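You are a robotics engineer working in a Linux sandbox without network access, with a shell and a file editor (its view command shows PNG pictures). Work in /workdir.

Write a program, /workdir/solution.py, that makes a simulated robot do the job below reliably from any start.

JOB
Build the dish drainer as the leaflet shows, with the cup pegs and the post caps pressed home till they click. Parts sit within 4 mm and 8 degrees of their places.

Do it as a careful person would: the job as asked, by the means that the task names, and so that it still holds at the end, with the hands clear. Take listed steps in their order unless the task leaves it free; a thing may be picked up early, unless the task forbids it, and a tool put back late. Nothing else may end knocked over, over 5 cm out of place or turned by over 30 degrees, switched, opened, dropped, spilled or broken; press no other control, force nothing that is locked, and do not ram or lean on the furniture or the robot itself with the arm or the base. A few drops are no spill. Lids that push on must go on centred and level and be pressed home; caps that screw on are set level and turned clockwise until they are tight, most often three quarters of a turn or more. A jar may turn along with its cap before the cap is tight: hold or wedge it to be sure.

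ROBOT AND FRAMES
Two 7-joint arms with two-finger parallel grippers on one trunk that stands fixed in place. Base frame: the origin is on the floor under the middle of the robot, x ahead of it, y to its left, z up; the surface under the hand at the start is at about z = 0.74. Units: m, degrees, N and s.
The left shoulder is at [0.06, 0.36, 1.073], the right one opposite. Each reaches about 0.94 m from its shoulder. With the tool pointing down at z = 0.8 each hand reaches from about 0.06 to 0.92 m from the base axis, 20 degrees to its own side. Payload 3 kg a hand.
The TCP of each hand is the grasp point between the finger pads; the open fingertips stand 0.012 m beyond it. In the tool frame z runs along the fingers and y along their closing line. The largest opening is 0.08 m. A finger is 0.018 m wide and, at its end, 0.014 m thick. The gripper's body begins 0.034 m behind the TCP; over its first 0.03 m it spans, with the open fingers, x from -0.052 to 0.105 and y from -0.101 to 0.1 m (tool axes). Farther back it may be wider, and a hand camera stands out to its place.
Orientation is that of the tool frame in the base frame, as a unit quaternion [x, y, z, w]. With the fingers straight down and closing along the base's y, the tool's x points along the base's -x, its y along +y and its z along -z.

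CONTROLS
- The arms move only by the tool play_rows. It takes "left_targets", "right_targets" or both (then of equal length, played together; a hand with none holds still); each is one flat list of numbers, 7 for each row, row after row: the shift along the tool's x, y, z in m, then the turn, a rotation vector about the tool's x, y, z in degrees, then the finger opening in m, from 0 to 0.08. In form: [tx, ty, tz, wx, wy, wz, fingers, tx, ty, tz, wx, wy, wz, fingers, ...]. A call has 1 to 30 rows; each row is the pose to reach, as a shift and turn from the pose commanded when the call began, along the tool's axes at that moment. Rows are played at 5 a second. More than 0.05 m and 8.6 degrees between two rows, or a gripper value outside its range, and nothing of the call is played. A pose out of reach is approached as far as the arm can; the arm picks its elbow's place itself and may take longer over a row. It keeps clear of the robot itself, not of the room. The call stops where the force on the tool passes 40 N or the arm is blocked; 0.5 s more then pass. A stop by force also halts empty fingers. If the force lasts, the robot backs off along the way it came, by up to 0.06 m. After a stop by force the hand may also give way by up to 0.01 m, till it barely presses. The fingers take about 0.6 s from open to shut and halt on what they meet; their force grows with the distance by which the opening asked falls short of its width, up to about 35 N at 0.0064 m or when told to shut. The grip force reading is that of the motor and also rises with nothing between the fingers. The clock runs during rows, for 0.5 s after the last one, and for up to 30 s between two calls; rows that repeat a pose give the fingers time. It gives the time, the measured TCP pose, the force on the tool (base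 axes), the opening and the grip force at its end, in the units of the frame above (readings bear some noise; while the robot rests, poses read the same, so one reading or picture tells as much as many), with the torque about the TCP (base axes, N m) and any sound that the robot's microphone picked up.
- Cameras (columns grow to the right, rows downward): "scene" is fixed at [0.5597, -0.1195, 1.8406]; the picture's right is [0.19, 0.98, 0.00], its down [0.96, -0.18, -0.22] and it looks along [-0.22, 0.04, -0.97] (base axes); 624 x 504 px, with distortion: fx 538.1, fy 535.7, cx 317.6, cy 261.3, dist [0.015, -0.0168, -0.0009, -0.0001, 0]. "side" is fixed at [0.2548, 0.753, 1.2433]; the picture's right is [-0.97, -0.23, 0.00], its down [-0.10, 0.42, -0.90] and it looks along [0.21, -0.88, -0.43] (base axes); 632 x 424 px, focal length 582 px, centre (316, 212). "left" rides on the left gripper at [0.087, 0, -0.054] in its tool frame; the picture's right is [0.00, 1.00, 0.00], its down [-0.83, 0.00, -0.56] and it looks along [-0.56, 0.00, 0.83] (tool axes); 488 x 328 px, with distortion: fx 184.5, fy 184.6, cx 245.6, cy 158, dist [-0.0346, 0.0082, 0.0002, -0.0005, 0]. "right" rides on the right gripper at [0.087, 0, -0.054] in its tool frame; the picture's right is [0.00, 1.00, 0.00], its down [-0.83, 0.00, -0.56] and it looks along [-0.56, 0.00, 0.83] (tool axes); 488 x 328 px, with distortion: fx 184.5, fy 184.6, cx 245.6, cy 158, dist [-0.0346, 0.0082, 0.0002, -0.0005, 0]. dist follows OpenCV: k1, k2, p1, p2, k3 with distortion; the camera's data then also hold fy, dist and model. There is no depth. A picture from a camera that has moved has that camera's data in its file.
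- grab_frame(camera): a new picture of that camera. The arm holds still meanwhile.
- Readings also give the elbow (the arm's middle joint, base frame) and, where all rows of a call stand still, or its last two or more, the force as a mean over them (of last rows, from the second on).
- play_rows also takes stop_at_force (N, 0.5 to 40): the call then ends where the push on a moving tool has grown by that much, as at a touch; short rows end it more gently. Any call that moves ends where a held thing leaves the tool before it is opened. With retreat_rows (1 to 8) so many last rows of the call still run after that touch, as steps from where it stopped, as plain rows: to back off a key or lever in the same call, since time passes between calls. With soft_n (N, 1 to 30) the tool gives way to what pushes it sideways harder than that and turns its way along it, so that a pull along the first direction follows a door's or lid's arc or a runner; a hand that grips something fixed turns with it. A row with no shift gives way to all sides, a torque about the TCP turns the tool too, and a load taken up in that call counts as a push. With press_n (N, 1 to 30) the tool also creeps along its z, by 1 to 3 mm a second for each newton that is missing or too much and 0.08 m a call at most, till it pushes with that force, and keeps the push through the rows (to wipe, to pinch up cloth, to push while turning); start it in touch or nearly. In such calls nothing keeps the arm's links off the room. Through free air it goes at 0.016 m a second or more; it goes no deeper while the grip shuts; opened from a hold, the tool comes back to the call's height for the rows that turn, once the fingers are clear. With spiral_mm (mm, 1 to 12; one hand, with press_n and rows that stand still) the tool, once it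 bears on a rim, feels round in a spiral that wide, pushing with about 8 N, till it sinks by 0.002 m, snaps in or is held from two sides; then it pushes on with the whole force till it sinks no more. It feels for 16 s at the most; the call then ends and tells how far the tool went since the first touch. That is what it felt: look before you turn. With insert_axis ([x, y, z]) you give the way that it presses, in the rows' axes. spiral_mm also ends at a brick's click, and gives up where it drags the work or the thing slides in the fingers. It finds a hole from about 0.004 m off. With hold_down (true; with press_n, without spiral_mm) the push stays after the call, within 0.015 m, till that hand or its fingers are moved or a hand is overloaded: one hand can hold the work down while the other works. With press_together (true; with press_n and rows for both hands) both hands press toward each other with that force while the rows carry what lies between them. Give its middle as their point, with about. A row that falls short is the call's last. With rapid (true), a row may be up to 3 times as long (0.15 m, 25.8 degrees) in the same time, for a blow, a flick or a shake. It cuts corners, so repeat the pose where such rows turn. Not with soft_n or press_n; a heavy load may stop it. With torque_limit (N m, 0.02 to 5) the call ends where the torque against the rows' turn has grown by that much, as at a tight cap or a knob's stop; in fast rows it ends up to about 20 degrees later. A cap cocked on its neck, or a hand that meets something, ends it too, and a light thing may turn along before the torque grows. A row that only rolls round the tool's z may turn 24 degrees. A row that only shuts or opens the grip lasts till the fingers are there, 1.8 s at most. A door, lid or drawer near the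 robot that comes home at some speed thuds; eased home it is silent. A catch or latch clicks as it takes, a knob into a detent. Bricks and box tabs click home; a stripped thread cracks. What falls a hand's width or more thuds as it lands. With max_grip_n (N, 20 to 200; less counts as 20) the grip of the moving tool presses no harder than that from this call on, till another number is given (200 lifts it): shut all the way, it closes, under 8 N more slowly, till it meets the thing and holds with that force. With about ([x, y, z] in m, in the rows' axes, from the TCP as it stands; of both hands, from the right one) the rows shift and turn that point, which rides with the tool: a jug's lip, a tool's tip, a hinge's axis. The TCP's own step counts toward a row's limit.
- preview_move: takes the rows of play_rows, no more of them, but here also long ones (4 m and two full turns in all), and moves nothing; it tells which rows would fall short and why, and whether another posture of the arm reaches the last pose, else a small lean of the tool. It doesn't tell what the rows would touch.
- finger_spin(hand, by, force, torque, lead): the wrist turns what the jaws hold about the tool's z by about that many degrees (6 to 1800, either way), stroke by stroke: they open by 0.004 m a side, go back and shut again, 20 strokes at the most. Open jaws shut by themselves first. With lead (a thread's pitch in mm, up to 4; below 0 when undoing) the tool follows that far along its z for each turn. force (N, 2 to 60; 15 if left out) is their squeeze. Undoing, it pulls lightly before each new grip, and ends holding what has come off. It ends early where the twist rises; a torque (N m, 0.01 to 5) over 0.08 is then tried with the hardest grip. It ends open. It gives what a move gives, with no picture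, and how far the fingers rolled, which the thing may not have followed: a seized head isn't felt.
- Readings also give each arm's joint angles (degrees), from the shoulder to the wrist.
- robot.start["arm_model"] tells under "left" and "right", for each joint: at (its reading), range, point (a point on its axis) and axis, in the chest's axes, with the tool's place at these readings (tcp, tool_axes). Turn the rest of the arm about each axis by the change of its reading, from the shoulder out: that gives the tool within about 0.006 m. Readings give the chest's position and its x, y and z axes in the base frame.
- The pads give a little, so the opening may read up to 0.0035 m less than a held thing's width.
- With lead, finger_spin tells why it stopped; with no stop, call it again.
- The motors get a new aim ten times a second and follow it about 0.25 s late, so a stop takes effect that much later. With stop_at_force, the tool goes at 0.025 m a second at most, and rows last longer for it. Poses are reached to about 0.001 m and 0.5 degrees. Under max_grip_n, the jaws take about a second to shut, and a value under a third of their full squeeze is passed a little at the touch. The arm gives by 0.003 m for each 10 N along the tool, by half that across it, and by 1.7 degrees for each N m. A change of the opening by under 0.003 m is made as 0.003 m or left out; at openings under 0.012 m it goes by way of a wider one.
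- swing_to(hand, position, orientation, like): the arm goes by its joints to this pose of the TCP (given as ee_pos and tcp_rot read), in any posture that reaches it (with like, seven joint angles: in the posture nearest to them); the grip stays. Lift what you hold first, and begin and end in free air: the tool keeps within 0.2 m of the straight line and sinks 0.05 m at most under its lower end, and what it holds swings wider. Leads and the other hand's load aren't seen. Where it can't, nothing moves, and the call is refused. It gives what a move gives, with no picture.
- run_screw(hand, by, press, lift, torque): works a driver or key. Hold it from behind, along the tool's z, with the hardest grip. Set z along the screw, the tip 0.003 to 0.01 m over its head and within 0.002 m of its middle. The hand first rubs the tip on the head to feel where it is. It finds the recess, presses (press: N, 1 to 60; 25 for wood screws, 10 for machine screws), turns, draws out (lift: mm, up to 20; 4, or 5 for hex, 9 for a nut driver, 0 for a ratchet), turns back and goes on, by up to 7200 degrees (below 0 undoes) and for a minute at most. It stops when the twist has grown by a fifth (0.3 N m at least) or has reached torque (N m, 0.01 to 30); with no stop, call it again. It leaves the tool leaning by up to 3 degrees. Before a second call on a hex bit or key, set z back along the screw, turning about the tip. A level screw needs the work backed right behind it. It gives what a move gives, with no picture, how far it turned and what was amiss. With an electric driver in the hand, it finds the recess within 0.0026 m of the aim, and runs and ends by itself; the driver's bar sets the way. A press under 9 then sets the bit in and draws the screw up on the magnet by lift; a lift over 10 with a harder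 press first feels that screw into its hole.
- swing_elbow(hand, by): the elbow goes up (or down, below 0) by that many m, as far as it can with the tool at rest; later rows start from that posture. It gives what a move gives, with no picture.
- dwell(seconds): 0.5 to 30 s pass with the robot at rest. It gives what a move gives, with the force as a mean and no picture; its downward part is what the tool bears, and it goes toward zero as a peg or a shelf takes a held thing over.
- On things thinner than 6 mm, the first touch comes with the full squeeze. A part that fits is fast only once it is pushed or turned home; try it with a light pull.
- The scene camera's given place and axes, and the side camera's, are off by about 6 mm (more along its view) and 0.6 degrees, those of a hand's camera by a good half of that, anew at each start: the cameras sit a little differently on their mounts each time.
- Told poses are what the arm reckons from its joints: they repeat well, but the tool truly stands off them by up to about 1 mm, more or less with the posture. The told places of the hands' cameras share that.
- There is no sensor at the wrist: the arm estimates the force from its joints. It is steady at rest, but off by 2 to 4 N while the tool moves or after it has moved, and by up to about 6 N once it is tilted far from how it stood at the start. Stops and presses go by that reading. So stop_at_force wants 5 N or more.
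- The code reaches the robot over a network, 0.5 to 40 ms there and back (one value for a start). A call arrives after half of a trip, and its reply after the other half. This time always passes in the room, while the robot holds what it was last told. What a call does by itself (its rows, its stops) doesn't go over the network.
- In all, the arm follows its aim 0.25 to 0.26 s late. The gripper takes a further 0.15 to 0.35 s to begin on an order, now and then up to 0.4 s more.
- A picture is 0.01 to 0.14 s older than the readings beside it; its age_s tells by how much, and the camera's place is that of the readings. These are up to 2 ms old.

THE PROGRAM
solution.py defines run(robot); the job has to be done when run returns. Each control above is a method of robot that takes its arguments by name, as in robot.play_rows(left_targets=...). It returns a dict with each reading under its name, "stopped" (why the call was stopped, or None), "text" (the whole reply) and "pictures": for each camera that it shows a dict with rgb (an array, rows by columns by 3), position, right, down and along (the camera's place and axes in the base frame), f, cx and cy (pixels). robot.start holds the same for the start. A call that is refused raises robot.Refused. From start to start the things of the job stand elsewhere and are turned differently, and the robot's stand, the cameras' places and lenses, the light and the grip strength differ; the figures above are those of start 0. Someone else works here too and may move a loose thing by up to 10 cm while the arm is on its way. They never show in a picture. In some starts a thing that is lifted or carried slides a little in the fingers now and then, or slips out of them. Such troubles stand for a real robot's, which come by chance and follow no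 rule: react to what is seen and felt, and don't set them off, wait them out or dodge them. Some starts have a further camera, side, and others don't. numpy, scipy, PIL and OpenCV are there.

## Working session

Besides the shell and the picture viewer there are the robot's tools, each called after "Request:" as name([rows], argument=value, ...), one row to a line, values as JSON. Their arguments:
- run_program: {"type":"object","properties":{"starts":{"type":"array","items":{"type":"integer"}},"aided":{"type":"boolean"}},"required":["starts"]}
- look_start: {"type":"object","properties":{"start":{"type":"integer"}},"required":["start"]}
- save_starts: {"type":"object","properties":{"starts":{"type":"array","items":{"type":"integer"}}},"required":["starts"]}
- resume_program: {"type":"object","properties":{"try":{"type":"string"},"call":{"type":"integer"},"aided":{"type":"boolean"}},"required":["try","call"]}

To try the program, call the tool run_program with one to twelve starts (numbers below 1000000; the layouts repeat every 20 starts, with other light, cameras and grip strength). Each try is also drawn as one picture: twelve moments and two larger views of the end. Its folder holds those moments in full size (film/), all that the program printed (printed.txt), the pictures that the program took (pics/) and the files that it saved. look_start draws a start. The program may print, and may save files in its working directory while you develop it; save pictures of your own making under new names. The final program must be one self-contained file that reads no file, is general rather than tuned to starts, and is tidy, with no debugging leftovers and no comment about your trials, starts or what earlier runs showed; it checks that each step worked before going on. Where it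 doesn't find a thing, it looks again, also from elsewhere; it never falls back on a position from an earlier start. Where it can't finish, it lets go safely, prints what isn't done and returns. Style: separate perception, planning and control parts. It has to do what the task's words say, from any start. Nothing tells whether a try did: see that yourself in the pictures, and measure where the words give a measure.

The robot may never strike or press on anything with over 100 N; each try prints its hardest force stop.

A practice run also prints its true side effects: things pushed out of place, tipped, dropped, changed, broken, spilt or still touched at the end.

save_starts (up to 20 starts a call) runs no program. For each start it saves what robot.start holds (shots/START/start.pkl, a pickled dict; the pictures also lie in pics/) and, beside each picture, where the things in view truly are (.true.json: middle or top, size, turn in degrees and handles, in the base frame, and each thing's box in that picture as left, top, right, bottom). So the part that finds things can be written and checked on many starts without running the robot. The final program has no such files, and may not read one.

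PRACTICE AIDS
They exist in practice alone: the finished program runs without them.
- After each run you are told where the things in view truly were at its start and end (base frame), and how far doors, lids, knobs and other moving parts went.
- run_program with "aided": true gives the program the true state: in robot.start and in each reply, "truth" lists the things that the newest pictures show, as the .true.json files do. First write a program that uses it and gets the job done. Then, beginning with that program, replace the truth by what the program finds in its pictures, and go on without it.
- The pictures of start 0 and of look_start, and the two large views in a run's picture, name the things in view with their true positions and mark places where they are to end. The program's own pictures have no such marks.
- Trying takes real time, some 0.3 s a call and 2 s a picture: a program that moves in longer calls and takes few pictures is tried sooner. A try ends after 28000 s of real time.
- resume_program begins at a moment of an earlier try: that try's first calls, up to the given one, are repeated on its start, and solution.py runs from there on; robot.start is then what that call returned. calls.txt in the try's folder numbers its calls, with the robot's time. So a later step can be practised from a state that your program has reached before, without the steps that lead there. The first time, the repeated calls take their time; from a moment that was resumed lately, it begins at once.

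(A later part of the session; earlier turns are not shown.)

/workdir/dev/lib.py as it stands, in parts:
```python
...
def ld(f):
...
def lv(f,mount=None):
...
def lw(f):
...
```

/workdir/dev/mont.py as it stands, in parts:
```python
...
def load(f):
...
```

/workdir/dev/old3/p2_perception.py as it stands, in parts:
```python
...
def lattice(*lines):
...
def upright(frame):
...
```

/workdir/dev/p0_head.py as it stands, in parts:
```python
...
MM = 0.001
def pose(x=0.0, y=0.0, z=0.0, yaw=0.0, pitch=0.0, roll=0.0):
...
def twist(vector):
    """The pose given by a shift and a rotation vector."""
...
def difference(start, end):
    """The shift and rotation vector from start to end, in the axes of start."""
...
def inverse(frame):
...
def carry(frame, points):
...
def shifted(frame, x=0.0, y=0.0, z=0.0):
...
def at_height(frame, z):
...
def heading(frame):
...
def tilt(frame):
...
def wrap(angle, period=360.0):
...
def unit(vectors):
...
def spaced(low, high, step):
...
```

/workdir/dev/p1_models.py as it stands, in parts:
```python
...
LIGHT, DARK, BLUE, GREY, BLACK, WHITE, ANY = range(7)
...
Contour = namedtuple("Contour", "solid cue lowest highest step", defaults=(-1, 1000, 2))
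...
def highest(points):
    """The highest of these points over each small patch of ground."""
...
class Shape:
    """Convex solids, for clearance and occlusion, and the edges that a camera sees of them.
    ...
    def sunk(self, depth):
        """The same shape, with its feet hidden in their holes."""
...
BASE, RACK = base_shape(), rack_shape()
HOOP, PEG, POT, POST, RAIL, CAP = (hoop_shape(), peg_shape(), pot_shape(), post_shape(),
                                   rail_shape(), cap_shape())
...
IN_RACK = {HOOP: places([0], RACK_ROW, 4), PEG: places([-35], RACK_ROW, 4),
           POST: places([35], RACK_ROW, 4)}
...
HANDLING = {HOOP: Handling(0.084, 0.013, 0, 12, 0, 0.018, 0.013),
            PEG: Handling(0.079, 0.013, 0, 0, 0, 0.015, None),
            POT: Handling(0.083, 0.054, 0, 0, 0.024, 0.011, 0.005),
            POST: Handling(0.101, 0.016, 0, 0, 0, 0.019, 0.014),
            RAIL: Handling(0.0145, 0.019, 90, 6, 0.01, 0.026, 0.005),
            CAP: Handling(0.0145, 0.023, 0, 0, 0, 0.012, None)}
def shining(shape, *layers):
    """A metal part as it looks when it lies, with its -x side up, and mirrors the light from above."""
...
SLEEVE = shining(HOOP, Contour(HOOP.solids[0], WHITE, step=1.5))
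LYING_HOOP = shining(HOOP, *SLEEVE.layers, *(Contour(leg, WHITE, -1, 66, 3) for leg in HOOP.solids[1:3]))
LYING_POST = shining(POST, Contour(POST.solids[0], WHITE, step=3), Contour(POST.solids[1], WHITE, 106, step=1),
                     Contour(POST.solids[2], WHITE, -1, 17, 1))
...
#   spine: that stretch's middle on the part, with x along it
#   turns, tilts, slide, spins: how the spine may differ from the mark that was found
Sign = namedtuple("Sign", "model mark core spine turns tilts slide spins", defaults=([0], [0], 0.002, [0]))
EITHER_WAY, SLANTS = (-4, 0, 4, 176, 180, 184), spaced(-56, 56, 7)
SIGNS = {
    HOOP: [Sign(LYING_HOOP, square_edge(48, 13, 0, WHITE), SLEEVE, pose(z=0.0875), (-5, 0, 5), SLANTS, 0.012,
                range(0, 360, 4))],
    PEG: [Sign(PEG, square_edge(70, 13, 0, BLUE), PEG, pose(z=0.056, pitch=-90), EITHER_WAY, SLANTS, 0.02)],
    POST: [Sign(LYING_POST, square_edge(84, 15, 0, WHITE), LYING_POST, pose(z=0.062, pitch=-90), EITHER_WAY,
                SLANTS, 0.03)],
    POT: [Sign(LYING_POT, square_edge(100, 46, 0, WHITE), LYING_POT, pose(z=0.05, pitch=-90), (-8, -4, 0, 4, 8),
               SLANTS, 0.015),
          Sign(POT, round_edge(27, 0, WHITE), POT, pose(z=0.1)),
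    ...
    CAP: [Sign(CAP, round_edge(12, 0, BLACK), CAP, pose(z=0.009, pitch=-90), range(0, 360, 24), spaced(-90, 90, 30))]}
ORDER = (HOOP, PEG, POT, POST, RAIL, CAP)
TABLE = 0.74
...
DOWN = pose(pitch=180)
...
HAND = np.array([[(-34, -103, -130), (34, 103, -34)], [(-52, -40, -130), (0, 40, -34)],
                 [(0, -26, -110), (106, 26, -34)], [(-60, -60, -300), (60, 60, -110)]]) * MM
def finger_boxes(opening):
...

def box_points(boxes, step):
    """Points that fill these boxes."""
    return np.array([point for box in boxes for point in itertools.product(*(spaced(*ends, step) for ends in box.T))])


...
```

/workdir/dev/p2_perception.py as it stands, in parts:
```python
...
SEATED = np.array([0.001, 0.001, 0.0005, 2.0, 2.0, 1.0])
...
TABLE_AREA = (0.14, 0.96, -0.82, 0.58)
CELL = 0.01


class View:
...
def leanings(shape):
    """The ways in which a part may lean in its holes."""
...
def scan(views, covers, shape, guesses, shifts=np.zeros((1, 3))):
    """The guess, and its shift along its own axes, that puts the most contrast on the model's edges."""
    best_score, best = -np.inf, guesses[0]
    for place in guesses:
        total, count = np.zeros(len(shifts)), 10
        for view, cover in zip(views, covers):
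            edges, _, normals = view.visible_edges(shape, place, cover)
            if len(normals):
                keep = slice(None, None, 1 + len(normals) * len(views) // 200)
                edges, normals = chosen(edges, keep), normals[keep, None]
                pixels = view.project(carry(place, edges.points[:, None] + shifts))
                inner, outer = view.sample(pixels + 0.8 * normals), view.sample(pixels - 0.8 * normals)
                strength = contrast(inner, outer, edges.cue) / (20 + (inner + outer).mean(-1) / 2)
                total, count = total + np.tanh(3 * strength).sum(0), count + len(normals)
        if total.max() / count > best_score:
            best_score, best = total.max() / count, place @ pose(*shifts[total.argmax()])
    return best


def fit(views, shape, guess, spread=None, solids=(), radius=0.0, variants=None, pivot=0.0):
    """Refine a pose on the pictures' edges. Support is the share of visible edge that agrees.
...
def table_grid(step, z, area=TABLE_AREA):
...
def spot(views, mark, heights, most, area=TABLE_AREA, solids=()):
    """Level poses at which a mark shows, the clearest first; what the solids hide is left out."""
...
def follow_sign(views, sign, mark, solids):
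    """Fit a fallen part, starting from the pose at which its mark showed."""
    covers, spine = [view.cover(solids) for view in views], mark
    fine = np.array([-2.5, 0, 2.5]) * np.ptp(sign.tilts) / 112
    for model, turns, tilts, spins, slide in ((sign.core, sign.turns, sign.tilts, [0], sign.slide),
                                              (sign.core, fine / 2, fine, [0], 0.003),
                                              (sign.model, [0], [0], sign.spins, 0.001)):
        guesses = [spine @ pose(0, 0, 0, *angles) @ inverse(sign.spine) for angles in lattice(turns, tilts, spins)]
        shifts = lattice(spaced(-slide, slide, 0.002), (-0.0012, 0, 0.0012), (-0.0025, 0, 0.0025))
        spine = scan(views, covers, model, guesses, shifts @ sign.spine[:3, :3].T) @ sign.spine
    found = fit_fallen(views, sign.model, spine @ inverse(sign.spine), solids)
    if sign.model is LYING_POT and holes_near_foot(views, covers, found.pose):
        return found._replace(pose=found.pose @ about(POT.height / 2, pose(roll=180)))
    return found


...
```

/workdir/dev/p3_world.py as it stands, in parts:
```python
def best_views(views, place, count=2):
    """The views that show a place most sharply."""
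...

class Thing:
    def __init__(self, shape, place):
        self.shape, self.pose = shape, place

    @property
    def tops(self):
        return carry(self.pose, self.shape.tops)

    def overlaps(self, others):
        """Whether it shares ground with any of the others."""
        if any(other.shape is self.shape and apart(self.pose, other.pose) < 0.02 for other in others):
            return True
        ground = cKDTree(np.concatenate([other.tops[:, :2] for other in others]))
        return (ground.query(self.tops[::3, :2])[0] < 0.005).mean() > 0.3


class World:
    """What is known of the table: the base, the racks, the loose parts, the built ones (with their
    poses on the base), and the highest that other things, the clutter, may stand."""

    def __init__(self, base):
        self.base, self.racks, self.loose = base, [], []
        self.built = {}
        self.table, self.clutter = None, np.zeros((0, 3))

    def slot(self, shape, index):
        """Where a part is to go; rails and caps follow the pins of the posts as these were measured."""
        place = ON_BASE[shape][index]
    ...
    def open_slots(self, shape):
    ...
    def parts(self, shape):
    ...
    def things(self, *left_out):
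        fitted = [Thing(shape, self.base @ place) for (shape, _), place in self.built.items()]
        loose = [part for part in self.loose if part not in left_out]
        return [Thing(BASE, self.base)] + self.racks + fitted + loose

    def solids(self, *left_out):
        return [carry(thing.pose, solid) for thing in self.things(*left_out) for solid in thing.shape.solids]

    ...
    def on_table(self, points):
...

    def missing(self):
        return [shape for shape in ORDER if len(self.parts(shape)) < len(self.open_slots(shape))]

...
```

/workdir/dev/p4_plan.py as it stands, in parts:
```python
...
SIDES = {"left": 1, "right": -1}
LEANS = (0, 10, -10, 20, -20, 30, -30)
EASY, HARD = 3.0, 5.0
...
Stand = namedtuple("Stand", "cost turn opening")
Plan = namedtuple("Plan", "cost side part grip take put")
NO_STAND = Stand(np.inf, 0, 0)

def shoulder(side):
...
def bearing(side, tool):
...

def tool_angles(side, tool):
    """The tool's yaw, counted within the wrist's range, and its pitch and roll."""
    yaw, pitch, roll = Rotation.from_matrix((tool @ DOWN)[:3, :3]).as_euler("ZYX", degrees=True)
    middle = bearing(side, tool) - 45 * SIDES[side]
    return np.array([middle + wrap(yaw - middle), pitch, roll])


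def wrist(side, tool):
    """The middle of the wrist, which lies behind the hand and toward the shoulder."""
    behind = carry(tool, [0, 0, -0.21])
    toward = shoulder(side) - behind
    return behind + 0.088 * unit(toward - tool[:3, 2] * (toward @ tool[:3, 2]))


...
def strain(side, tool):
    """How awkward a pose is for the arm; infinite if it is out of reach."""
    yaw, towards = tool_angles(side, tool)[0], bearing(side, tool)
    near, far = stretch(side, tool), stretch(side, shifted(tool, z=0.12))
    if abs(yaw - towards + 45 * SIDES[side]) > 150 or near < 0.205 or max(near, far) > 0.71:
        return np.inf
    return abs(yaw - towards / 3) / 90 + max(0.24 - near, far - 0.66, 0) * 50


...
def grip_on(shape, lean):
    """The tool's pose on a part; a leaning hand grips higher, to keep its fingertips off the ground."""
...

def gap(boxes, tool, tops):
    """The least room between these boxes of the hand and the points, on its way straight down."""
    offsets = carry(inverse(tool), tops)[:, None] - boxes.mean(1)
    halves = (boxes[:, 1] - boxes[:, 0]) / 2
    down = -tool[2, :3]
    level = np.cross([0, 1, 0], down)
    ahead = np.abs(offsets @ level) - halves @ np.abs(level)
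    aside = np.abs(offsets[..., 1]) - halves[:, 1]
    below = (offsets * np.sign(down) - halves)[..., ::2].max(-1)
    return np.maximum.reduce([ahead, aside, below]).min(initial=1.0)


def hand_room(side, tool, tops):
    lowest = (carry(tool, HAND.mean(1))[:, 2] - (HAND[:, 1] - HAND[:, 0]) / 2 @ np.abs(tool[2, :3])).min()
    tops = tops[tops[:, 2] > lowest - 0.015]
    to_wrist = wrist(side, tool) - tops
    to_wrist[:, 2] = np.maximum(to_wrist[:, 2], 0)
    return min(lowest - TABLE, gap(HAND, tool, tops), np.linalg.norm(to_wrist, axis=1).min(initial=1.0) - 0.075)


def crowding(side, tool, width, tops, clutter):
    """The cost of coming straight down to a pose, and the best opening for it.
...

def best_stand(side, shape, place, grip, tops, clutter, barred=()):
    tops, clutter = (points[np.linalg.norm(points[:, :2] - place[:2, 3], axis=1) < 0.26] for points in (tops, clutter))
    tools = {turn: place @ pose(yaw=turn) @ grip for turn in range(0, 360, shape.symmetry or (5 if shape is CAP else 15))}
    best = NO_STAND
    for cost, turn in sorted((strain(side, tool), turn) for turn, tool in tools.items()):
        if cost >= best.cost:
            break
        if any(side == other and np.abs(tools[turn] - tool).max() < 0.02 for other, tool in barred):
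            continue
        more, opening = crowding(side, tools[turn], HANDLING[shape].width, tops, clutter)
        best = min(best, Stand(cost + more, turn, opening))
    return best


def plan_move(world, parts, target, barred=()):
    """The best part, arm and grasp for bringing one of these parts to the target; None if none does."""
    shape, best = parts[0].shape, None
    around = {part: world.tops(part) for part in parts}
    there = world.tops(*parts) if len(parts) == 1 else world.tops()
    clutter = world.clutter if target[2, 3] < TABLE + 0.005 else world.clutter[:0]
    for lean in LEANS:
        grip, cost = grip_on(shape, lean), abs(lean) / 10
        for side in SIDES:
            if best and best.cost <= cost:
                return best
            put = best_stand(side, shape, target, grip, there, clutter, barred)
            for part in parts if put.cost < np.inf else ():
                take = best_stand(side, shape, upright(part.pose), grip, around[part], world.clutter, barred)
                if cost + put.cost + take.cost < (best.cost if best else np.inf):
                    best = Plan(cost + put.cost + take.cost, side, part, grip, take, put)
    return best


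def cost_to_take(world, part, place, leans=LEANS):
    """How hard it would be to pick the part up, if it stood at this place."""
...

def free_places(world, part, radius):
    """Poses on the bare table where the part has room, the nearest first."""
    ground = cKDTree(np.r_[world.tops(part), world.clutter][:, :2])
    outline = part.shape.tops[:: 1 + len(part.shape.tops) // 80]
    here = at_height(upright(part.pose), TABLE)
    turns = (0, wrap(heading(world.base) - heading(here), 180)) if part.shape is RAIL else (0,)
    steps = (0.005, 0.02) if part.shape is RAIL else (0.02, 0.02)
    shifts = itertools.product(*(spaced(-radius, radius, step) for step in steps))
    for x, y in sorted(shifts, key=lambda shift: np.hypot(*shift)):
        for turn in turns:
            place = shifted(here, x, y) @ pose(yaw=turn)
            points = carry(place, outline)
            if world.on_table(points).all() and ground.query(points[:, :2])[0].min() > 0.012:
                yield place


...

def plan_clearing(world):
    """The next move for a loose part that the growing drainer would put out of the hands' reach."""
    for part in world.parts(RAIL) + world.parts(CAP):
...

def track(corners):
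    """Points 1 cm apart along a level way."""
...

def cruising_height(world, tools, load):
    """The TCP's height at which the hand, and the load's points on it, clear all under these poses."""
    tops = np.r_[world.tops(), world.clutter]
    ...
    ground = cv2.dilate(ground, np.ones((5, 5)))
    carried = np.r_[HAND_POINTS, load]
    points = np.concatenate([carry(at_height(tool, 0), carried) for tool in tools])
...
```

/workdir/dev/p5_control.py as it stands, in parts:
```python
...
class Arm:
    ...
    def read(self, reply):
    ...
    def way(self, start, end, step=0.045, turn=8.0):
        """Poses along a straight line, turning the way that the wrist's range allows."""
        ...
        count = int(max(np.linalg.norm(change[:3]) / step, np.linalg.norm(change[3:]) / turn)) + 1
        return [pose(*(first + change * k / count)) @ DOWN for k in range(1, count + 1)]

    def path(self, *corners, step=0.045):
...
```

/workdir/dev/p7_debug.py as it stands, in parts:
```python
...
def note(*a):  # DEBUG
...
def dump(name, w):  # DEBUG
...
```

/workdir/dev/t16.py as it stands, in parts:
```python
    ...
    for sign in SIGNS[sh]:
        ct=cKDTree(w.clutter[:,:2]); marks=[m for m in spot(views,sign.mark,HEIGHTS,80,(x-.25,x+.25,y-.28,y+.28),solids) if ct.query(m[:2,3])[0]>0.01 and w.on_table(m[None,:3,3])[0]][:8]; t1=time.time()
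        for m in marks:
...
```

```bash
cd /workdir; python3 - <<'EOF'
def sub(f,a,b):
    s=open(f).read(); assert s.count(a)>=1,(f,a); open(f,'w').write(s.replace(a,b,1))
sub('dev/t16.py',"(x-.25,x+.25,y-.28,y+.28),solids)","(x-.25,x+.25,y-.28,y+.28),solids+[carry(p.pose,s) for p in w.parts(RAIL) for s in RAIL.solids])")
sub('dev/p1_models.py',"""LYING_POT, pose(z=0.05, pitch=-90), (-8, -4, 0, 4, 8),
               SLANTS, 0.015),""","""LYING_POT, pose(-0.015, 0, 0.05, pitch=-90),
               (-8, -4, 0, 4, 8), SLANTS, 0.006, [0], 0.015),""")
sub('dev/p1_models.py','''slide spins", defaults=([0], [0], 0.002, [0]))''','''slide spins rise",
                  defaults=([0], [0], 0.002, [0], 0.0025))''')
sub('dev/p1_models.py','turns, tilts, slide, spins: how','turns, tilts, slide, spins, rise: how')
sub('dev/p2_perception.py','''    for model, turns, tilts, spins, slide in ((sign.core, sign.turns, sign.tilts, [0], sign.slide),
                                              (sign.core, fine / 2, fine, [0], 0.003),
                                              (sign.model, [0], [0], sign.spins, 0.001)):
        guesses = [spine @ pose(0, 0, 0, *angles) @ inverse(sign.spine) for angles in lattice(turns, tilts, spins)]
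        shifts = lattice(spaced(-slide, slide, 0.002), (-0.0012, 0, 0.0012), (-0.0025, 0, 0.0025))
''','''    for model, angles, slide, rise in ((sign.core, (sign.turns, sign.tilts, [0]), sign.slide, sign.rise),
                                       (sign.core, (fine / 2, fine, [0]), 0.003, 0.0025),
                                       (sign.model, ([0], [0], sign.spins), 0.001, 0.0025)):
        guesses = [spine @ pose(0, 0, 0, *turn) @ inverse(sign.spine) for turn in lattice(*angles)]
        shifts = lattice(spaced(-slide, slide, 0.002), (-0.5, 0, 0.5), spaced(-rise, rise, 0.0025)) * (1, rise, 1)
''')
EOF
export OMP_NUM_THREADS=1; (O=b python3 dev/t16.py 0 10 11 18 pot > dev/o1.txt 2>&1 &) ; python3 dev/t16.py 5 6 7 16; sleep 70; cat dev/o1.txt
```

```text
5 013_start1 106 corner post t 32 56 0.42/0.09 0.41/0.06 0.32/0.09 0.42/0.13 0.43/0.16 0.20/0.09 0.22/0.10 0.19/0.09
      [ 0.324 -0.235  0.767] tilt 78 0.41/0.06,604 ([-26, 109, 5], 90)      [ 0.412 -0.303  0.758] tilt 87 0.42/0.09,614 ([62, 41, -4], 90)
6 013_start1 114 corner post t 29 45 0.34/0.12 0.43/0.15 0.29/0.10 0.27/0.10 0.36/0.29 0.69/0.12 0.22/0.07
      [ 0.351 -0.344  0.762] tilt 91 0.69/0.12,676 ([2, 0, 0], 90)      [ 0.408 -0.306  0.778] tilt 71 0.43/0.15,520 ([59, 38, 16], 90)
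7 013_start1 122 corner post t 21 38 0.80/0.23 0.78/0.23 0.78/0.24 0.16/0.28 0.31/0.24 0.35/0.07
      [ 0.569 -0.039  0.77 ] tilt 89 0.80/0.23,504 ([1, 1, 1], 86)      [ 0.569 -0.039  0.77 ] tilt 89 0.78/0.23,504 ([1, 1, 1], 86)
16 013_start14 124 corner post t 21 37 0.63/0.01 0.46/0.09 0.32/0.13 0.36/0.04 0.56/0.14 0.68/0.13 0.53/0.01 0.24/0.06
      [0.304 0.137 0.748] tilt 91 0.63/0.01,604 ([1, 0, 0], 90)      [0.523 0.006 0.766] tilt 91 0.68/0.13,578 ([2, -1, 0], 90)
0 013_start1 35 plate hoop t 17 30 0.67/0.13 0.65/0.14 0.24/0.26 0.39/0.23 0.33/0.21 0.33/0.18 0.35/0.17
      [ 0.516 -0.522  0.806] tilt 49 0.67/0.13,503 ([0, -25, 15], 6)      [ 0.516 -0.516  0.8  ] tilt 37 0.65/0.14,537 ([0, -19, 9], 6)
4 013_start1 98 cutlery pot t 43 43 0.63/0.17 0.30/0.11 0.34/0.15 0.25/0.00 0.23/0.11 0.24/0.21 0.35/0.11 0.30/0.18 0.15/0.06 0.35/0.14 0.14/0.18 0.17/0.03 0.23/0.15 0.54/0.16 0.50/0.22 0.31/0.08 0.58/0.25 0.28/0.22 0.33/0.04 0.29/0.16
      [ 0.473 -0.331  0.784] tilt 100 0.63/0.17,282 ([0, 1, -2], 101)      [ 0.489 -0.309  0.752] tilt 179 0.54/0.16,253 ([16, 23, -34], 101)
10 013_start14 39 plate hoop t 10 14 0.82/0.11 0.44/0.00 0.29/0.18 0.43/0.37
      [ 0.55  -0.177  0.758] tilt 90 0.82/0.11,660 ([1, 0, 1], 88)      [ 0.679 -0.556  0.716] tilt 30 0.44/0.00,314 ([1, -19, -69], 90)
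11 013_start14 48 plate hoop t 10 18 0.84/0.13 0.46/0.40 0.62/0.14 0.48/0.38 0.15/0.13 0.23/0.20 0.54/0.07 0.23/0.20
      [ 0.55  -0.178  0.757] tilt 88 0.84/0.13,656 ([1, -1, 0], 88)      [ 0.488 -0.18   0.803] tilt 29 0.62/0.14,690 ([0, 19, 6], 0)
14 013_start14 108 cutlery pot t 48 50 0.64/0.04 0.33/0.11 0.20/0.12 0.34/0.16 0.33/0.36 0.35/0.29 0.26/0.13 0.29/0.16 0.30/0.21 0.26/0.14 0.21/0.23 0.23/0.12 0.47/0.30 0.37/0.31 0.54/0.29 0.30/0.11 0.25/0.30 0.35/0.18
      [ 0.358 -0.665  0.766] tilt 89 0.64/0.04,275 ([-1, 1, -1], 90)      [ 0.331 -0.666  0.737] tilt 178 0.54/0.29,255 ([-28, 0, -30], 90)
18 015_start15 34 plate hoop t 15 28 0.49/0.51 0.45/0.42 0.38/0.29 0.68/0.39 0.67/0.39 0.50/0.45 0.37/0.16 0.27/0.32
      [ 0.627 -0.421  0.778] tilt 19 0.68/0.39,296 ([189, -10, -4], 114)      [ 0.623 -0.419  0.788] tilt 19 0.67/0.39,285 ([185, -8, 6], 114)
19 015_start15 86 cutlery pot t 54 56 0.71/0.17 0.32/0.01 0.13/0.03 0.22/0.11 0.28/0.05 0.33/0.05 0.32/0.12 0.32/0.28 0.32/0.25 0.26/0.30 0.33/0.25 0.39/0.29 0.39/0.31 0.18/0.14 0.35/0.31 0.28/0.14 0.55/0.37 0.46/0.49 0.50/0.40 0.55/0.57 0.59/0.59 0.31/0.19 0.48/0.52 0.44/0.30
      [ 0.377 -0.568  0.766] tilt 90 0.71/0.17,296 ([1, 0, -1], 90)      [ 0.391 -0.592  0.738] tilt 177 0.55/0.37,279 ([15, -24, -29], 90)
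```

```bash
cd /workdir; python3 - <<'EOF'
def sub(f,a,b):
    s=open(f).read(); assert s.count(a)>=1,(f,a); open(f,'w').write(s.replace(a,b,1))
def between(f,a,b,new):
    s=open(f).read(); i=s.index(a); j=s.index(b,i) if b else len(s); open(f,'w').write(s[:i]+new+s[j:])
f='dev/p1_models.py'
sub(f,'''LYING_HOOP = shining(HOOP, *SLEEVE.layers, *(Contour(leg, WHITE, -1, 66, 3) for leg in HOOP.solids[1:3]))
''','')
sub(f,'Sign(LYING_HOOP,','Sign(HOOP,')
sub(f,'''ORDER = (HOOP''','''
# Where a fallen part can be gripped: a frame with x along the handle. A flat handle is gripped along
# its y only. A grip on a spare handle leaves room for the other hand to take the part over.
Handle = namedtuple("Handle", "frame width spare flat", defaults=(False, False))


def rod(heights, width, x=0):
    return [Handle(pose(x * MM, 0, z * MM, pitch=-90), width * MM, 12 < z <= 42) for z in heights]


HANDLES = {HOOP: rod((14, 28, 42, 56), 6, -42) + rod((14, 28, 42, 56), 6, 42) + [Handle(pose(z=0.0875), 0.013)],
           PEG: rod((30, 38, 55, 72, 89), 13),
           POST: rod([9], 8) + rod((29, 42, 60, 78, 95), 16) + rod([120], 7.2),
           POT: rod((14, 28, 40, 55, 70, 85), 54),
           RAIL: [Handle(pose(0, y * MM, 7 * MM, 90, 0, roll), width * MM, abs(y) > 120, True)
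                  for y in (-125, -60, 0, 60, 125) for roll, width in ((0, 19), (90, 14))],
           CAP: rod([9], 23)}
ORDER = (HOOP''')
between(f,'def box_points',None,'''def hand_shape(opening, step):
    boxes = np.r_[HAND, finger_boxes(opening)]
    return Shape("hand", [lattice(*(spaced(*ends, step) for ends in box.T)) for box in boxes], [])


HAND_POINTS = hand_shape(0.04, 0.025).points
''')
f='dev/p3_world.py'
between(f,'class Thing','    def overlaps','''class Thing:
    """A shape at a pose; the model is the look by which it was found."""

    def __init__(self, shape, place, model=None):
        self.shape, self.pose, self.model = shape, place, model or shape

    @property
    def fallen(self):
        return tilt(self.pose) > 10

    @property
    def middle(self):
        return carry(self.pose, [0, 0, self.shape.height / 2])

    @property
    def points(self):
        return carry(self.pose, self.shape.points)

    @property
    def solids(self):
        return [carry(self.pose, solid) for solid in self.shape.solids]

    @property
    def tops(self):
        return highest(self.points) if self.fallen else carry(self.pose, self.shape.tops)

''')
sub(f,'''        self.base, self.racks, self.loose = base, [], []
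''','''        self.base, self.racks, self.loose, self.hands = base, [], [], []
''')
sub(f,"+ self.racks + fitted + loose","+ self.racks + self.hands + fitted + loose")
sub(f,"[carry(thing.pose, solid) for thing in self.things(*left_out) for solid in thing.shape.solids]","[solid for thing in self.things(*left_out) for solid in thing.solids]")
sub(f,'''    def missing(self):''','''    def screens(self, *seen_through):
        """The solids of the parts, save those of these shapes: what may hide a fallen part."""
        return [solid for thing in self.things() if thing.shape not in (BASE, RACK, *seen_through)
                for solid in thing.solids]

    def fits_in_holes(self, views, shape):
        """Fits for a part that has dropped into a rack's holes or into a place on the base."""
        holes = [rack.pose @ place for rack in self.racks for place in IN_RACK.get(shape, ())]
        holes += [self.slot(shape, index) for index in self.open_slots(shape)]
        model = shape.sunk(0.019) if shape in IN_RACK else shape
        for hole in holes:
            near = best_views(views, shifted(hole, z=shape.height), 4)
            if len(near) > 1:
                yield fit(near, model, hole, SEATED * (1, 1, 6, 1, 1, 1), self.solids(), 0.002, leanings(shape)), model

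    def fits_by_signs(self, views, shape, centre, radius):
        """Fits for a part that lies anyhow within the radius of the centre."""
        clutter, masks = cKDTree(self.clutter[:, :2]), self.screens()
        screens = self.screens(RAIL) if shape is not RAIL else masks
        for sign in SIGNS[shape]:
            reach = radius + sign.mark.points.max() + 0.01
            area = np.repeat(centre[:2], 2) + np.array([-1, 1, -1, 1]) * reach
            marks = [mark for mark in spot(views, sign.mark, FALLEN_HEIGHTS, 80, area, masks)
                     if self.on_table(mark[None, :3, 3])[0] and clutter.query(mark[:2, 3])[0] > CELL]
            for mark in marks[:12]:
                near = best_views(views, mark, 4)
                if len(near) > 1:
                    yield follow_sign(near, sign, mark, screens), sign.model

    def find_stray(self, views, shape, centre, radius):
        """Parts of this shape that may be near a place, in whatever pose, the likeliest first."""
        taken, strays = [thing.middle for thing in self.things() if thing.shape is shape], []
        fits = [*self.fits_in_holes(views, shape), *self.fits_by_signs(views, shape, centre, radius)]
        for found, model in sorted(fits, key=lambda entry: -entry[0].support * min(entry[0].count, 100)):
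            part = Thing(shape, found.pose, model)
            anew = all(np.linalg.norm(part.middle - other) > 0.015 for other in taken)
            sound = found.support > 0.55 and found.count > 40 and part.points[:, 2].min() > TABLE - 0.005
            if found.support > 0.5: note('   stray', shape.name, part.middle, round(tilt(part.pose)), round(found.support, 2), found.count, anew, sound)  # DEBUG
            if anew and sound and np.linalg.norm((part.middle - centre)[:2]) < 1.5 * radius:
                strays.append(part)
                taken.append(part.middle)
        return strays

    def missing(self):''')
sub('dev/p2_perception.py','CELL = 0.01\n','CELL = 0.01\nFALLEN_HEIGHTS = np.r_[spaced(0.005, 0.04, 0.004), spaced(0.047, 0.14, 0.008)]\n')

f='dev/p4_plan.py'
sub(f,'''NO_STAND = ''','''Grasp = namedtuple("Grasp", "cost side part grip width opening handed")
NO_STAND = ''')
between(f,'def tool_angles','def wrist','''def aimed(x, y, z, yaw=0.0, pitch=0.0, roll=0.0):
    """The tool's pose: pointing down with this yaw, and then leaning by the pitch and roll."""
    return pose(x, y, z, yaw) @ twist([0, 0, 0, roll, pitch, 0]) @ DOWN


def tool_angles(side, tool):
    """The tool's yaw, counted within the wrist's range, and its pitch and roll."""
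    _, _, z, w = Rotation.from_matrix((tool @ DOWN)[:3, :3]).as_quat()
    yaw = 2 * np.degrees(np.arctan2(z, w))
    roll, pitch = difference(pose(yaw=yaw), tool @ DOWN)[3:5]
    middle = bearing(side, tool) - 45 * SIDES[side]
    return np.array([middle + wrap(yaw - middle), pitch, roll])


''')
sub(f,'''    if abs(yaw - towards + 45 * SIDES[side]) > 150 or near < 0.205 or max(near, far) > 0.71:
''','''    across = np.linalg.norm((tool[:3, 3] - shoulder(OTHER[side]))[:2])
    if abs(yaw - towards + 45 * SIDES[side]) > 150 or near < 0.205 or max(near, far) > 0.71 or across < 0.3:
''')
sub(f,'LEANS = ','OTHER = {"left": "right", "right": "left"}\nLEANS = ')
between(f,'def gap(','def hand_room','''def gap(boxes, tool, tops):
    """The least room between these boxes of the hand and the points, on its way straight down."""
    down = -tool[2, :3]
    level = unit(np.cross(np.eye(3), down))
    normals = np.r_[level, -level, np.diag(np.sign(down))]
    normals = normals[np.linalg.norm(normals, axis=1) > 0.5].T
    ends = boxes.mean(1) @ normals + (boxes[:, 1] - boxes[:, 0]) / 2 @ np.abs(normals)
    return ((carry(inverse(tool), tops) @ normals)[:, None] - ends).max(-1).min(initial=1.0)


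def underside(boxes, tool):
    """The height of the lowest corner of these boxes of the hand."""
    return (carry(tool, boxes.mean(1))[:, 2] - (boxes[:, 1] - boxes[:, 0]) / 2 @ np.abs(tool[2, :3])).min()


''')
sub(f,"lowest = (carry(tool, HAND.mean(1))[:, 2] - (HAND[:, 1] - HAND[:, 0]) / 2 @ np.abs(tool[2, :3])).min()","lowest = underside(HAND, tool)")
sub(f,'''def best_stand(side''','''def around(points, place):
    return points[np.linalg.norm(points[:, :2] - place[:2, 3], axis=1) < 0.26]


def is_barred(side, tool, barred):
    return any(side == arm and np.abs(tool - other).max() < 0.02 for arm, other in barred)


def best_stand(side''')
between(f,'    tops, clutter = (points[np.linalg','    best = NO_STAND','''    tops, clutter = around(tops, place), around(clutter, place)
    step = shape.symmetry or (5 if shape is CAP else 15)
    tools = {turn: place @ pose(yaw=turn) @ grip for turn in range(0, 360, step)}
''')
between(f,'        if any(side == other and np.abs(tools','    return best','''        if not is_barred(side, tools[turn], barred):
            more, opening = crowding(side, tools[turn], HANDLING[shape].width, tops, clutter)
            best = min(best, Stand(cost + more, turn, opening))
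''')
sub(f,"def plan_move(world, parts, target, barred=()):","def plan_move(world, parts, target, barred=(), sides=tuple(SIDES)):")
sub(f,"    around = {part: world.tops(part) for part in parts}","    beside = {part: world.tops(part) for part in parts}")
sub(f,"around[part], world","beside[part], world")
sub(f,'''        for side in SIDES:
            if best and best.cost <= cost:''','''        for side in sides:
            if best and best.cost <= cost:''')
between(f,'def free_places','def plan_clearing','''def free_places(world, part, starts, radius, margin):
    """Poses on the bare table where the part has room, shifted as little as may be from the starts."""
    edge = table_grid(CELL, 0)[~world.table]
    ground = cKDTree(np.r_[world.tops(part), world.clutter, edge][:, :2])
    outline = part.shape.points[:: 1 + len(part.shape.points) // 80]
    steps = (0.005, 0.02) if part.shape is RAIL else (0.02, 0.02)
    for x, y in sorted(lattice(*(spaced(-radius, radius, step) for step in steps)), key=np.linalg.norm):
        for start in starts:
            points = carry(start, outline) + (x, y, 0)
            if world.on_table(points).all() and ground.query(points[:, :2])[0].min() > margin:
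                yield shifted(start, x, y)


def plan_setting_aside(world, part, suits, radius):
    """The nearest free place that suits, and the move there."""
    here = at_height(upright(part.pose), TABLE)
    turns = (0, wrap(heading(world.base) - heading(here), 180)) if part.shape is RAIL else (0,)
    places = free_places(world, part, [here @ pose(yaw=turn) for turn in turns], radius, 0.012)
    if not part.fallen and cost_to_take(world, part, upright(part.pose)) < np.inf:
        for place in itertools.islice(filter(suits, places), 30):
            plan = plan_move(world, [part], place)
            if plan:
                return plan, place
    return None


''')
sub(f,'''def track(corners):''','''def ways_to_grip(part):
    """The handles of a part that lies anyhow, each with a pose of the tool on it from above."""
    steps = range(0, 360, 15)
    turns = Rotation.from_euler("XY", lattice(steps, steps), degrees=True).as_matrix()
    for handle in HANDLES[part.shape]:
        frame = part.pose @ handle.frame
        if not handle.flat:
            frame = frame @ pose(roll=-np.degrees(np.arctan2(frame[2, 1], frame[2, 2])))
        axes = frame[:3, :3] @ (turns[np.abs(turns[:, 1, 1]) > 0.99] if handle.flat else turns)
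        for attitude in axes[(axes[:, 2, 2] < -0.65) & (np.abs(axes[:, 2, 1]) < 0.55)]:
            tool = frame.copy()
            tool[:3, :3] = attitude
            yield handle, tool


def offer(side, grip):
    """The giving hand's pose that shows a part upright, in mid air, to the other hand."""
    x, y, _ = grip[:3, 2]
    tool = pose(yaw=-80 * SIDES[side] - np.degrees(np.arctan2(y, x))) @ grip
    tool[:3, 3] = 0.36, -0.05 * SIDES[side], 0.95
    return tool


def leaves_room(shape, handle, grip):
    """Whether the other hand can take the part from above out of this grip."""
    camera_away = carry(inverse(grip), [0, 0, HANDLING[shape].height])[0] < 0
    return handle.spare and camera_away and abs(grip[2, 2]) < 0.3


def way_to_lay(shape, held):
    """The cost and the tool's pose for letting go of a part low over the table, upright if it can stand."""
    ways, fingers = [], finger_boxes(0.03)
    for pitch, roll in [(pitch, 0) for pitch in range(-20, 61, 10)] + [(0, 45), (0, -45)]:
        tool = aimed(0, 0, 0, 0, pitch, roll)
        part = Thing(shape, tool @ held)
        foot = part.points[:, 2].min()
        lowest = min(foot, underside(fingers, tool) - 0.001, underside(HAND, tool) - 0.006)
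        slant = abs(wrap(tilt(part.pose), 180 if shape is RAIL else 360))
        if shape in (CAP, RAIL) or (shape is POT and slant < 10):
            cost = max(slant - 25, slant / 10) / 10
        else:
            cost = (part.middle[2] - lowest) * 40
        ways.append((cost + (foot - lowest) * 40 + abs(pitch) / 100, at_height(tool, TABLE - lowest)))
    return min(ways, key=lambda way: way[0])


def plan_laying_down(world, side, load, width):
    """The tool's pose from which to let go of a load, at a free place that both hands reach."""
    part = way_to_lay(load.shape, load.pose)[1] @ load.pose
    x, y, _ = part[:3, 1 if load.shape is RAIL else 2]
    facing = wrap(heading(world.base), 180) - np.degrees(np.arctan2(y, x))
    turns = (90, -90) if load.shape is RAIL else (0, 45, -45, 90, -90, 180)
    starts, tops = [pose(0.33, 0, 0, facing + turn) @ part for turn in turns], world.tops()
    for margin in (0.05, 0.03, 0.012):
        for place in itertools.islice(free_places(world, load, starts, 0.28, margin), 300):
            tool = place @ inverse(load.pose)
            if strain(side, tool) + crowding(side, tool, width, around(tops, tool), world.clutter)[0] < HARD:
                return tool
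    return None


def grasp_cost(side, part, tool, width, tops, clutter):
    """The cost of gripping a fallen part from this pose, and the opening for it."""
    cost, opening = crowding(side, tool, width, tops, clutter)
    fingers = finger_boxes(opening)
    if cost == np.inf or underside(fingers, tool) < TABLE + 0.0008:
        return np.inf, 0
    ready, boxes = tool @ pose(z=-0.03), np.r_[HAND, fingers]
    on_the_way = gap(boxes, ready, np.r_[tops, part.tops])
    on_the_part = gap(boxes, DOWN, carry(DOWN @ inverse(tool), part.points))
    return (cost, opening) if min(on_the_way, on_the_part) > 0.001 else (np.inf, 0)


def plan_rescue(world, part, target, barred=()):
    """The best grasp on a part that lies anyhow: to hand it over for the target, or else to lay it down."""
    shape, choices = part.shape, []
    tops, clutter = around(world.tops(part), part.pose), around(world.clutter, part.pose)
    takers = [side for side in SIDES if any(
        best_stand(side, shape, target, grip_on(shape, lean), world.tops(part), clutter[:0], barred).cost < np.inf
        for lean in LEANS)]
    for handle, tool in ways_to_grip(part):
        grip = inverse(part.pose) @ tool
        cost = tilt(tool @ DOWN) / 30 + abs(tool[2, 1]) * 4 + np.linalg.norm(tool[:3, 3] - part.middle) * 10
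        for side in SIDES:
            awkward = strain(side, tool)
            if awkward < np.inf:
                handed = (OTHER[side] in takers and leaves_room(shape, handle, grip)
                          and strain(side, offer(side, grip)) < np.inf)
                rest = 0 if handed else 5 + way_to_lay(shape, inverse(grip))[0]
                choices += [Grasp(cost + awkward + rest + short * 150, side, part, grip @ pose(z=-short),
                                  handle.width, 0, handed) for short in (0, 0.003, 0.006, 0.008, 0.0095)]
    best = None
    for grasp in sorted(choices, key=lambda choice: choice.cost):
        if best and grasp.cost >= best.cost:
            break
        tool = part.pose @ grasp.grip
        if not is_barred(grasp.side, tool, barred):
            more, opening = grasp_cost(grasp.side, part, tool, grasp.width, tops, clutter)
            if grasp.cost + more < (best.cost if best else np.inf):
                best = grasp._replace(cost=grasp.cost + more, opening=opening)
    return best


def track(corners):''')
sub(f,'''def cruising_height(world, tools, load):
    """The TCP's height at which the hand, and the load's points on it, clear all under these poses."""''','''def cruising_height(world, tools, load=None):
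    """The TCP's height at which the hand and its load clear all that lies under these poses."""''')
sub(f,"carried = np.r_[HAND_POINTS, load]","carried = np.r_[HAND_POINTS, load.points] if load else HAND_POINTS")
f='dev/p5_control.py'
sub(f,"return [pose(*(first + change * k / count)) @ DOWN for k","return [aimed(*(first + change * k / count)) for k")
EOF
cat > dev/t18.py <<'EOF'
from t16 import *
for k,(d,sh,n,x,y) in enumerate(sets):
    if sys.argv[1:] and sh.name.split()[1] not in sys.argv[1:] and str(k) not in sys.argv[1:]: continue
    w=lw(f'/workdir/runs/{d}/d{n:03d}.pkl'); views=[lv(f'/workdir/runs/{d}/v{i:03d}.pkl') for i in range(n+1,n+6)]
    t0=time.time()
    if os.path.exists(f'/workdir/dev/s{k}.pkl') and not os.environ.get('R'): strays=[Thing(sh,p) for p in ld(f'/workdir/dev/s{k}.pkl')]
    else:
        lib._OFFLINE=False; strays=w.find_stray(views,sh,np.array([x,y,0]),.25); pickle.dump([s.pose for s in strays],open(f'/workdir/dev/s{k}.pkl','wb'))
    print(k,d,sh.name,'t %.0f'%(time.time()-t0),len(strays))
    for s in strays[:2]:
        t0=time.time(); w.loose.append(s); g=plan_rescue(w,s,w.slot(sh,w.open_slots(sh)[0])); w.loose.remove(s)
        print('    ',np.round(s.middle,3),'base',np.round(carry(inverse(w.base),s.middle),3),'tilt %.0f'%tilt(s.pose),'t %.0f'%(time.time()-t0),g and '%.1f %s handed %s at %s ang %s o%.0f'%(g.cost,g.side,g.handed,np.round(g.grip[:3,3]*1e3),np.round(tool_angles(g.side,s.pose@g.grip)),g.opening*1e3),flush=True)
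EOF
export OMP_NUM_THREADS=1; cd dev; (python3 t18.py hoop peg rail cap > o1.txt 2>&1 &) ; python3 t18.py post pot; sleep 5; cat o1.txt
```

```text
4 013_start1 cutlery pot t 34 1
     [ 0.473 -0.331  0.784] base [-0.016 -0.078  0.043] tilt 100 t 1 6.1 right handed True at [-8.  5. 12.] ang [ 55.  -3. -30.] o64
5 013_start1 corner post t 25 0
6 013_start1 corner post t 22 1
     [ 0.351 -0.344  0.762] base [-0.136 -0.102  0.021] tilt 91 t 1 8.4 right handed False at [-9.  0. 60.] ang [-41.   1.  -0.] o30
7 013_start1 corner post t 24 1
     [ 0.569 -0.039  0.77 ] base [0.053 0.221 0.029] tilt 89 t 3 12.7 left handed False at [ 0.  0. 78.] ang [-60.  -2. -30.] o30
8 013_start1 corner post t 26 2
     [ 0.493 -0.089  0.76 ] base [-0.022  0.166  0.021] tilt 95 t 4 None
     [ 0.568 -0.038  0.768] base [0.049 0.223 0.029] tilt 87 t 1 2.4 left handed True at [-9. -0. 29.] ang [-59.  -3.   0.] o30
14 013_start14 cutlery pot t 32 1
     [ 0.358 -0.665  0.766] base [-0.129 -0.394  0.026] tilt 89 t 0 6.6 right handed False at [ 0.  0. 55.] ang [20.  1.  0.] o68
15 013_start14 corner post t 27 1
     [0.304 0.137 0.748] base [-0.187  0.407  0.008] tilt 91 t 1 4.1 left handed True at [-6.  0. 42.] ang [-148.    1.   -0.] o23
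16 013_start14 corner post t 28 2
     [0.523 0.005 0.766] base [0.032 0.277 0.026] tilt 91 t 2 None
     [0.304 0.137 0.748] base [-0.188  0.407  0.008] tilt 91 t 1 4.4 left handed True at [-6. -0. 42.] ang [-148.    1.   -0.] o23
17 013_start14 corner post t 28 3
     [ 0.553 -0.123  0.763] base [0.064 0.149 0.023] tilt 96 t 1 6.2 left handed True at [-6.  0. 29.] ang [-89.   6.   0.] o30
     [0.521 0.007 0.767] base [0.031 0.278 0.027] tilt 90 t 1 8.8 right handed False at [ -9.   0. 120.] ang [88. -0.  0.] o21
19 015_start15 cutlery pot t 35 1
     [ 0.377 -0.568  0.766] base [-0.109 -0.385  0.025] tilt 90 t 1 0.7 right handed True at [ 0.  0. 40.] ang [-65.  -0.   0.] o68
0 013_start1 plate hoop t 13 2
     [ 0.516 -0.495  0.793] base [ 0.04  -0.237  0.052] tilt 5 t 2 6.8 right handed False at [ 0.  0. 88.] ang [ 0.  0. -0.] o27
     [ 0.516 -0.521  0.805] base [ 0.043 -0.263  0.065] tilt 47 t 1 6.8 right handed False at [ 0.  0. 88.] ang [ 0. -1.  0.] o27
1 013_start1 plate hoop t 13 3
     [ 0.517 -0.495  0.791] base [ 0.041 -0.238  0.051] tilt 5 t 2 6.8 right handed False at [ 0. -0. 88.] ang [ 0.  1. -0.] o27
     [ 0.627 -0.282  0.754] base [ 0.132 -0.016  0.014] tilt 91 t 2 7.9 right handed True at [-47.  -8.  14.] ang [ 92.   1. -15.] o16
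2 013_start1 cup peg t 16 1
     [ 0.41  -0.32   0.761] base [-0.083 -0.071  0.021] tilt 94 t 1 5.1 left handed True at [-9.  0. 30.] ang [-97.   4.   0.] o27
3 013_start1 cup peg t 21 2
     [ 0.329 -0.254  0.747] base [-0.169 -0.013  0.008] tilt 95 t 1 None
     [ 0.41  -0.321  0.76 ] base [-0.082 -0.073  0.021] tilt 95 t 1 5.2 right handed True at [-9. -0. 38.] ang [-97.   5.   0.] o27
9 013_start14 plate hoop t 13 1
     [ 0.55  -0.178  0.757] base [0.061 0.094 0.017] tilt 88 t 3 11.1 left handed True at [42.  6. 42.] ang [-108.   -2.   -0.] o20
10 013_start14 plate hoop t 11 1
     [ 0.547 -0.178  0.767] base [0.058 0.094 0.026] tilt 102 t 1 3.7 left handed True at [-42.   9.  14.] ang [-104.   12.    0.] o20
11 013_start14 plate hoop t 14 2
     [ 0.55  -0.178  0.757] base [0.061 0.094 0.017] tilt 88 t 3 11.2 left handed True at [42.  6. 42.] ang [-108.   -2.   -0.] o20
     [ 0.489 -0.199  0.798] base [0.    0.072 0.058] tilt 0 t 3 6.9 right handed False at [ 0.  0. 87.] ang [-0.  0. -0.] o27
12 013_start14 cup peg t 20 1
     [0.368 0.092 0.749] base [-0.122  0.363  0.009] tilt 93 t 1 1.2 right handed True at [-6. -0. 38.] ang [30.  3. -0.] o27
13 013_start14 cup peg t 21 2
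     [0.371 0.214 0.749] base [-0.12   0.485  0.008] tilt 92 t 1 2.6 left handed True at [-6.  0. 38.] ang [-151.    2.    0.] o27
     [0.382 0.067 0.749] base [-0.109  0.337  0.009] tilt 92 t 1 1.3 right handed True at [-6.  0. 38.] ang [35.  2.  0.] o27
18 015_start15 plate hoop t 14 2
     [ 0.438 -0.411  0.784] base [-0.056 -0.225  0.043] tilt 114 t 1 4.5 right handed True at [42.  0. 42.] ang [-21.  12. -27.] o20
     [ 0.63  -0.422  0.786] base [ 0.136 -0.225  0.045] tilt 27 t 4 10.8 right handed False at [-0.  0. 88.] ang [ 85.  32. -16.] o27
20 015_start15 side rail t 18 2
     [ 0.273 -0.21   0.752] base [-0.232 -0.033  0.012] tilt 91 t 0 2.6 left handed True at [  -3. -125.    7.] ang [-86.   0.   1.] o28
     [ 0.415 -0.178  0.763] base [-0.091  0.007  0.023] tilt 4 t 0 None
21 015_start15 side rail t 18 3
     [ 0.363 -0.194  0.748] base [-0.143 -0.011  0.009] tilt 94 t 0 4.8 left handed True at [  -8. -123.    7.] ang [-86.  15.   4.] o28
     [ 0.273 -0.225  0.751] base [-0.231 -0.047  0.011] tilt 87 t 0 3.1 left handed True at [  -6. -125.    7.] ang [-86.   0.  -3.] o28
22 015_start15 post cap t 5 3
     [ 0.354 -0.051  0.769] base [-0.16   0.131  0.029] tilt 3 t 0 5.3 right handed False at [0. 0. 9.] ang [15.  3. -1.] o37
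     [ 0.343 -0.134  0.75 ] base [-0.166  0.047  0.01 ] tilt 92 t 0 8.0 right handed False at [-6. -0.  9.] ang [ 4. -2.  0.] o37
23 015_start15 post cap t 5 2
     [ 0.315 -0.214  0.75 ] base [-0.19  -0.034  0.01 ] tilt 178 t 1 16.9 right handed False at [-0. -2.  3.] ang [-40. -14.  -2.] o37
     [ 0.353 -0.051  0.769] base [-0.16   0.131  0.029] tilt 8 t 0 5.6 right handed False at [0. 0. 9.] ang [16. -8.  2.] o37
24 015_start15 post cap t 4 2
     [ 0.354 -0.053  0.768] base [-0.159  0.129  0.028] tilt 1 t 0 5.3 right handed False at [0. 0. 9.] ang [20. -1.  0.] o37
     [ 0.647 -0.292  0.778] base [ 0.146 -0.094  0.039] tilt 67 t 0 None
25 015_start15 post cap t 4 2
     [0.359 0.042 0.75 ] base [-0.16   0.224  0.009] tilt 1 t 0 6.2 left handed False at [-0.  0. 15.] ang [-13.  -1.  -1.] o37
     [ 0.354 -0.052  0.768] base [-0.16   0.129  0.028] tilt 2 t 0 5.3 right handed False at [0. 0. 9.] ang [17. -2.  1.] o37
26 015_start16 side rail t 16 2
     [ 0.426 -0.173  0.863] base [-0.081  0.001  0.122] tilt 0 t 0 6.1 left handed False at [-0. -0.  7.] ang [-91.   0.  -0.] o33
     [ 0.427 -0.1    0.864] base [-0.082  0.074  0.123] tilt 72 t 0 4.0 left handed True at [   0. -125.    7.] ang [-90.   0. -18.] o28
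27 015_start16 post cap t 3 1
     [0.344 0.157 0.75 ] base [-0.168  0.329  0.009] tilt 1 t 0 5.7 right handed False at [-0.  0. 12.] ang [21. -0. -1.] o37
28 015_start16 post cap t 5 4
     [0.343 0.156 0.751] base [-0.169  0.329  0.01 ] tilt 5 t 0 6.2 right handed False at [ 0. -0. 12.] ang [59. -5.  0.] o37
     [ 0.35  -0.059  0.754] base [-0.159  0.114  0.012] tilt 13 t 1 7.3 right handed False at [ 0.  0. 15.] ang [37. -9.  9.] o37
29 015_start16 post cap t 5 4
     [0.344 0.155 0.751] base [-0.168  0.327  0.009] tilt 4 t 1 6.5 left handed False at [ 0. -0. 12.] ang [-80.   4.   0.] o37
     [0.356 0.273 0.751] base [-0.158  0.445  0.009] tilt 0 t 0 5.7 left handed False at [ 0.  0. 12.] ang [-6.  0.  0.] o37
30 015_start16 post cap t 5 4
     [0.344 0.155 0.75 ] base [-0.169  0.327  0.009] tilt 1 t 0 5.7 left handed False at [-0. -0. 12.] ang [-9. -1. -0.] o37
     [0.356 0.273 0.75 ] base [-0.158  0.445  0.008] tilt 3 t 0 6.4 right handed False at [ 0.  0. 15.] ang [17.  1. -3.] o37
```

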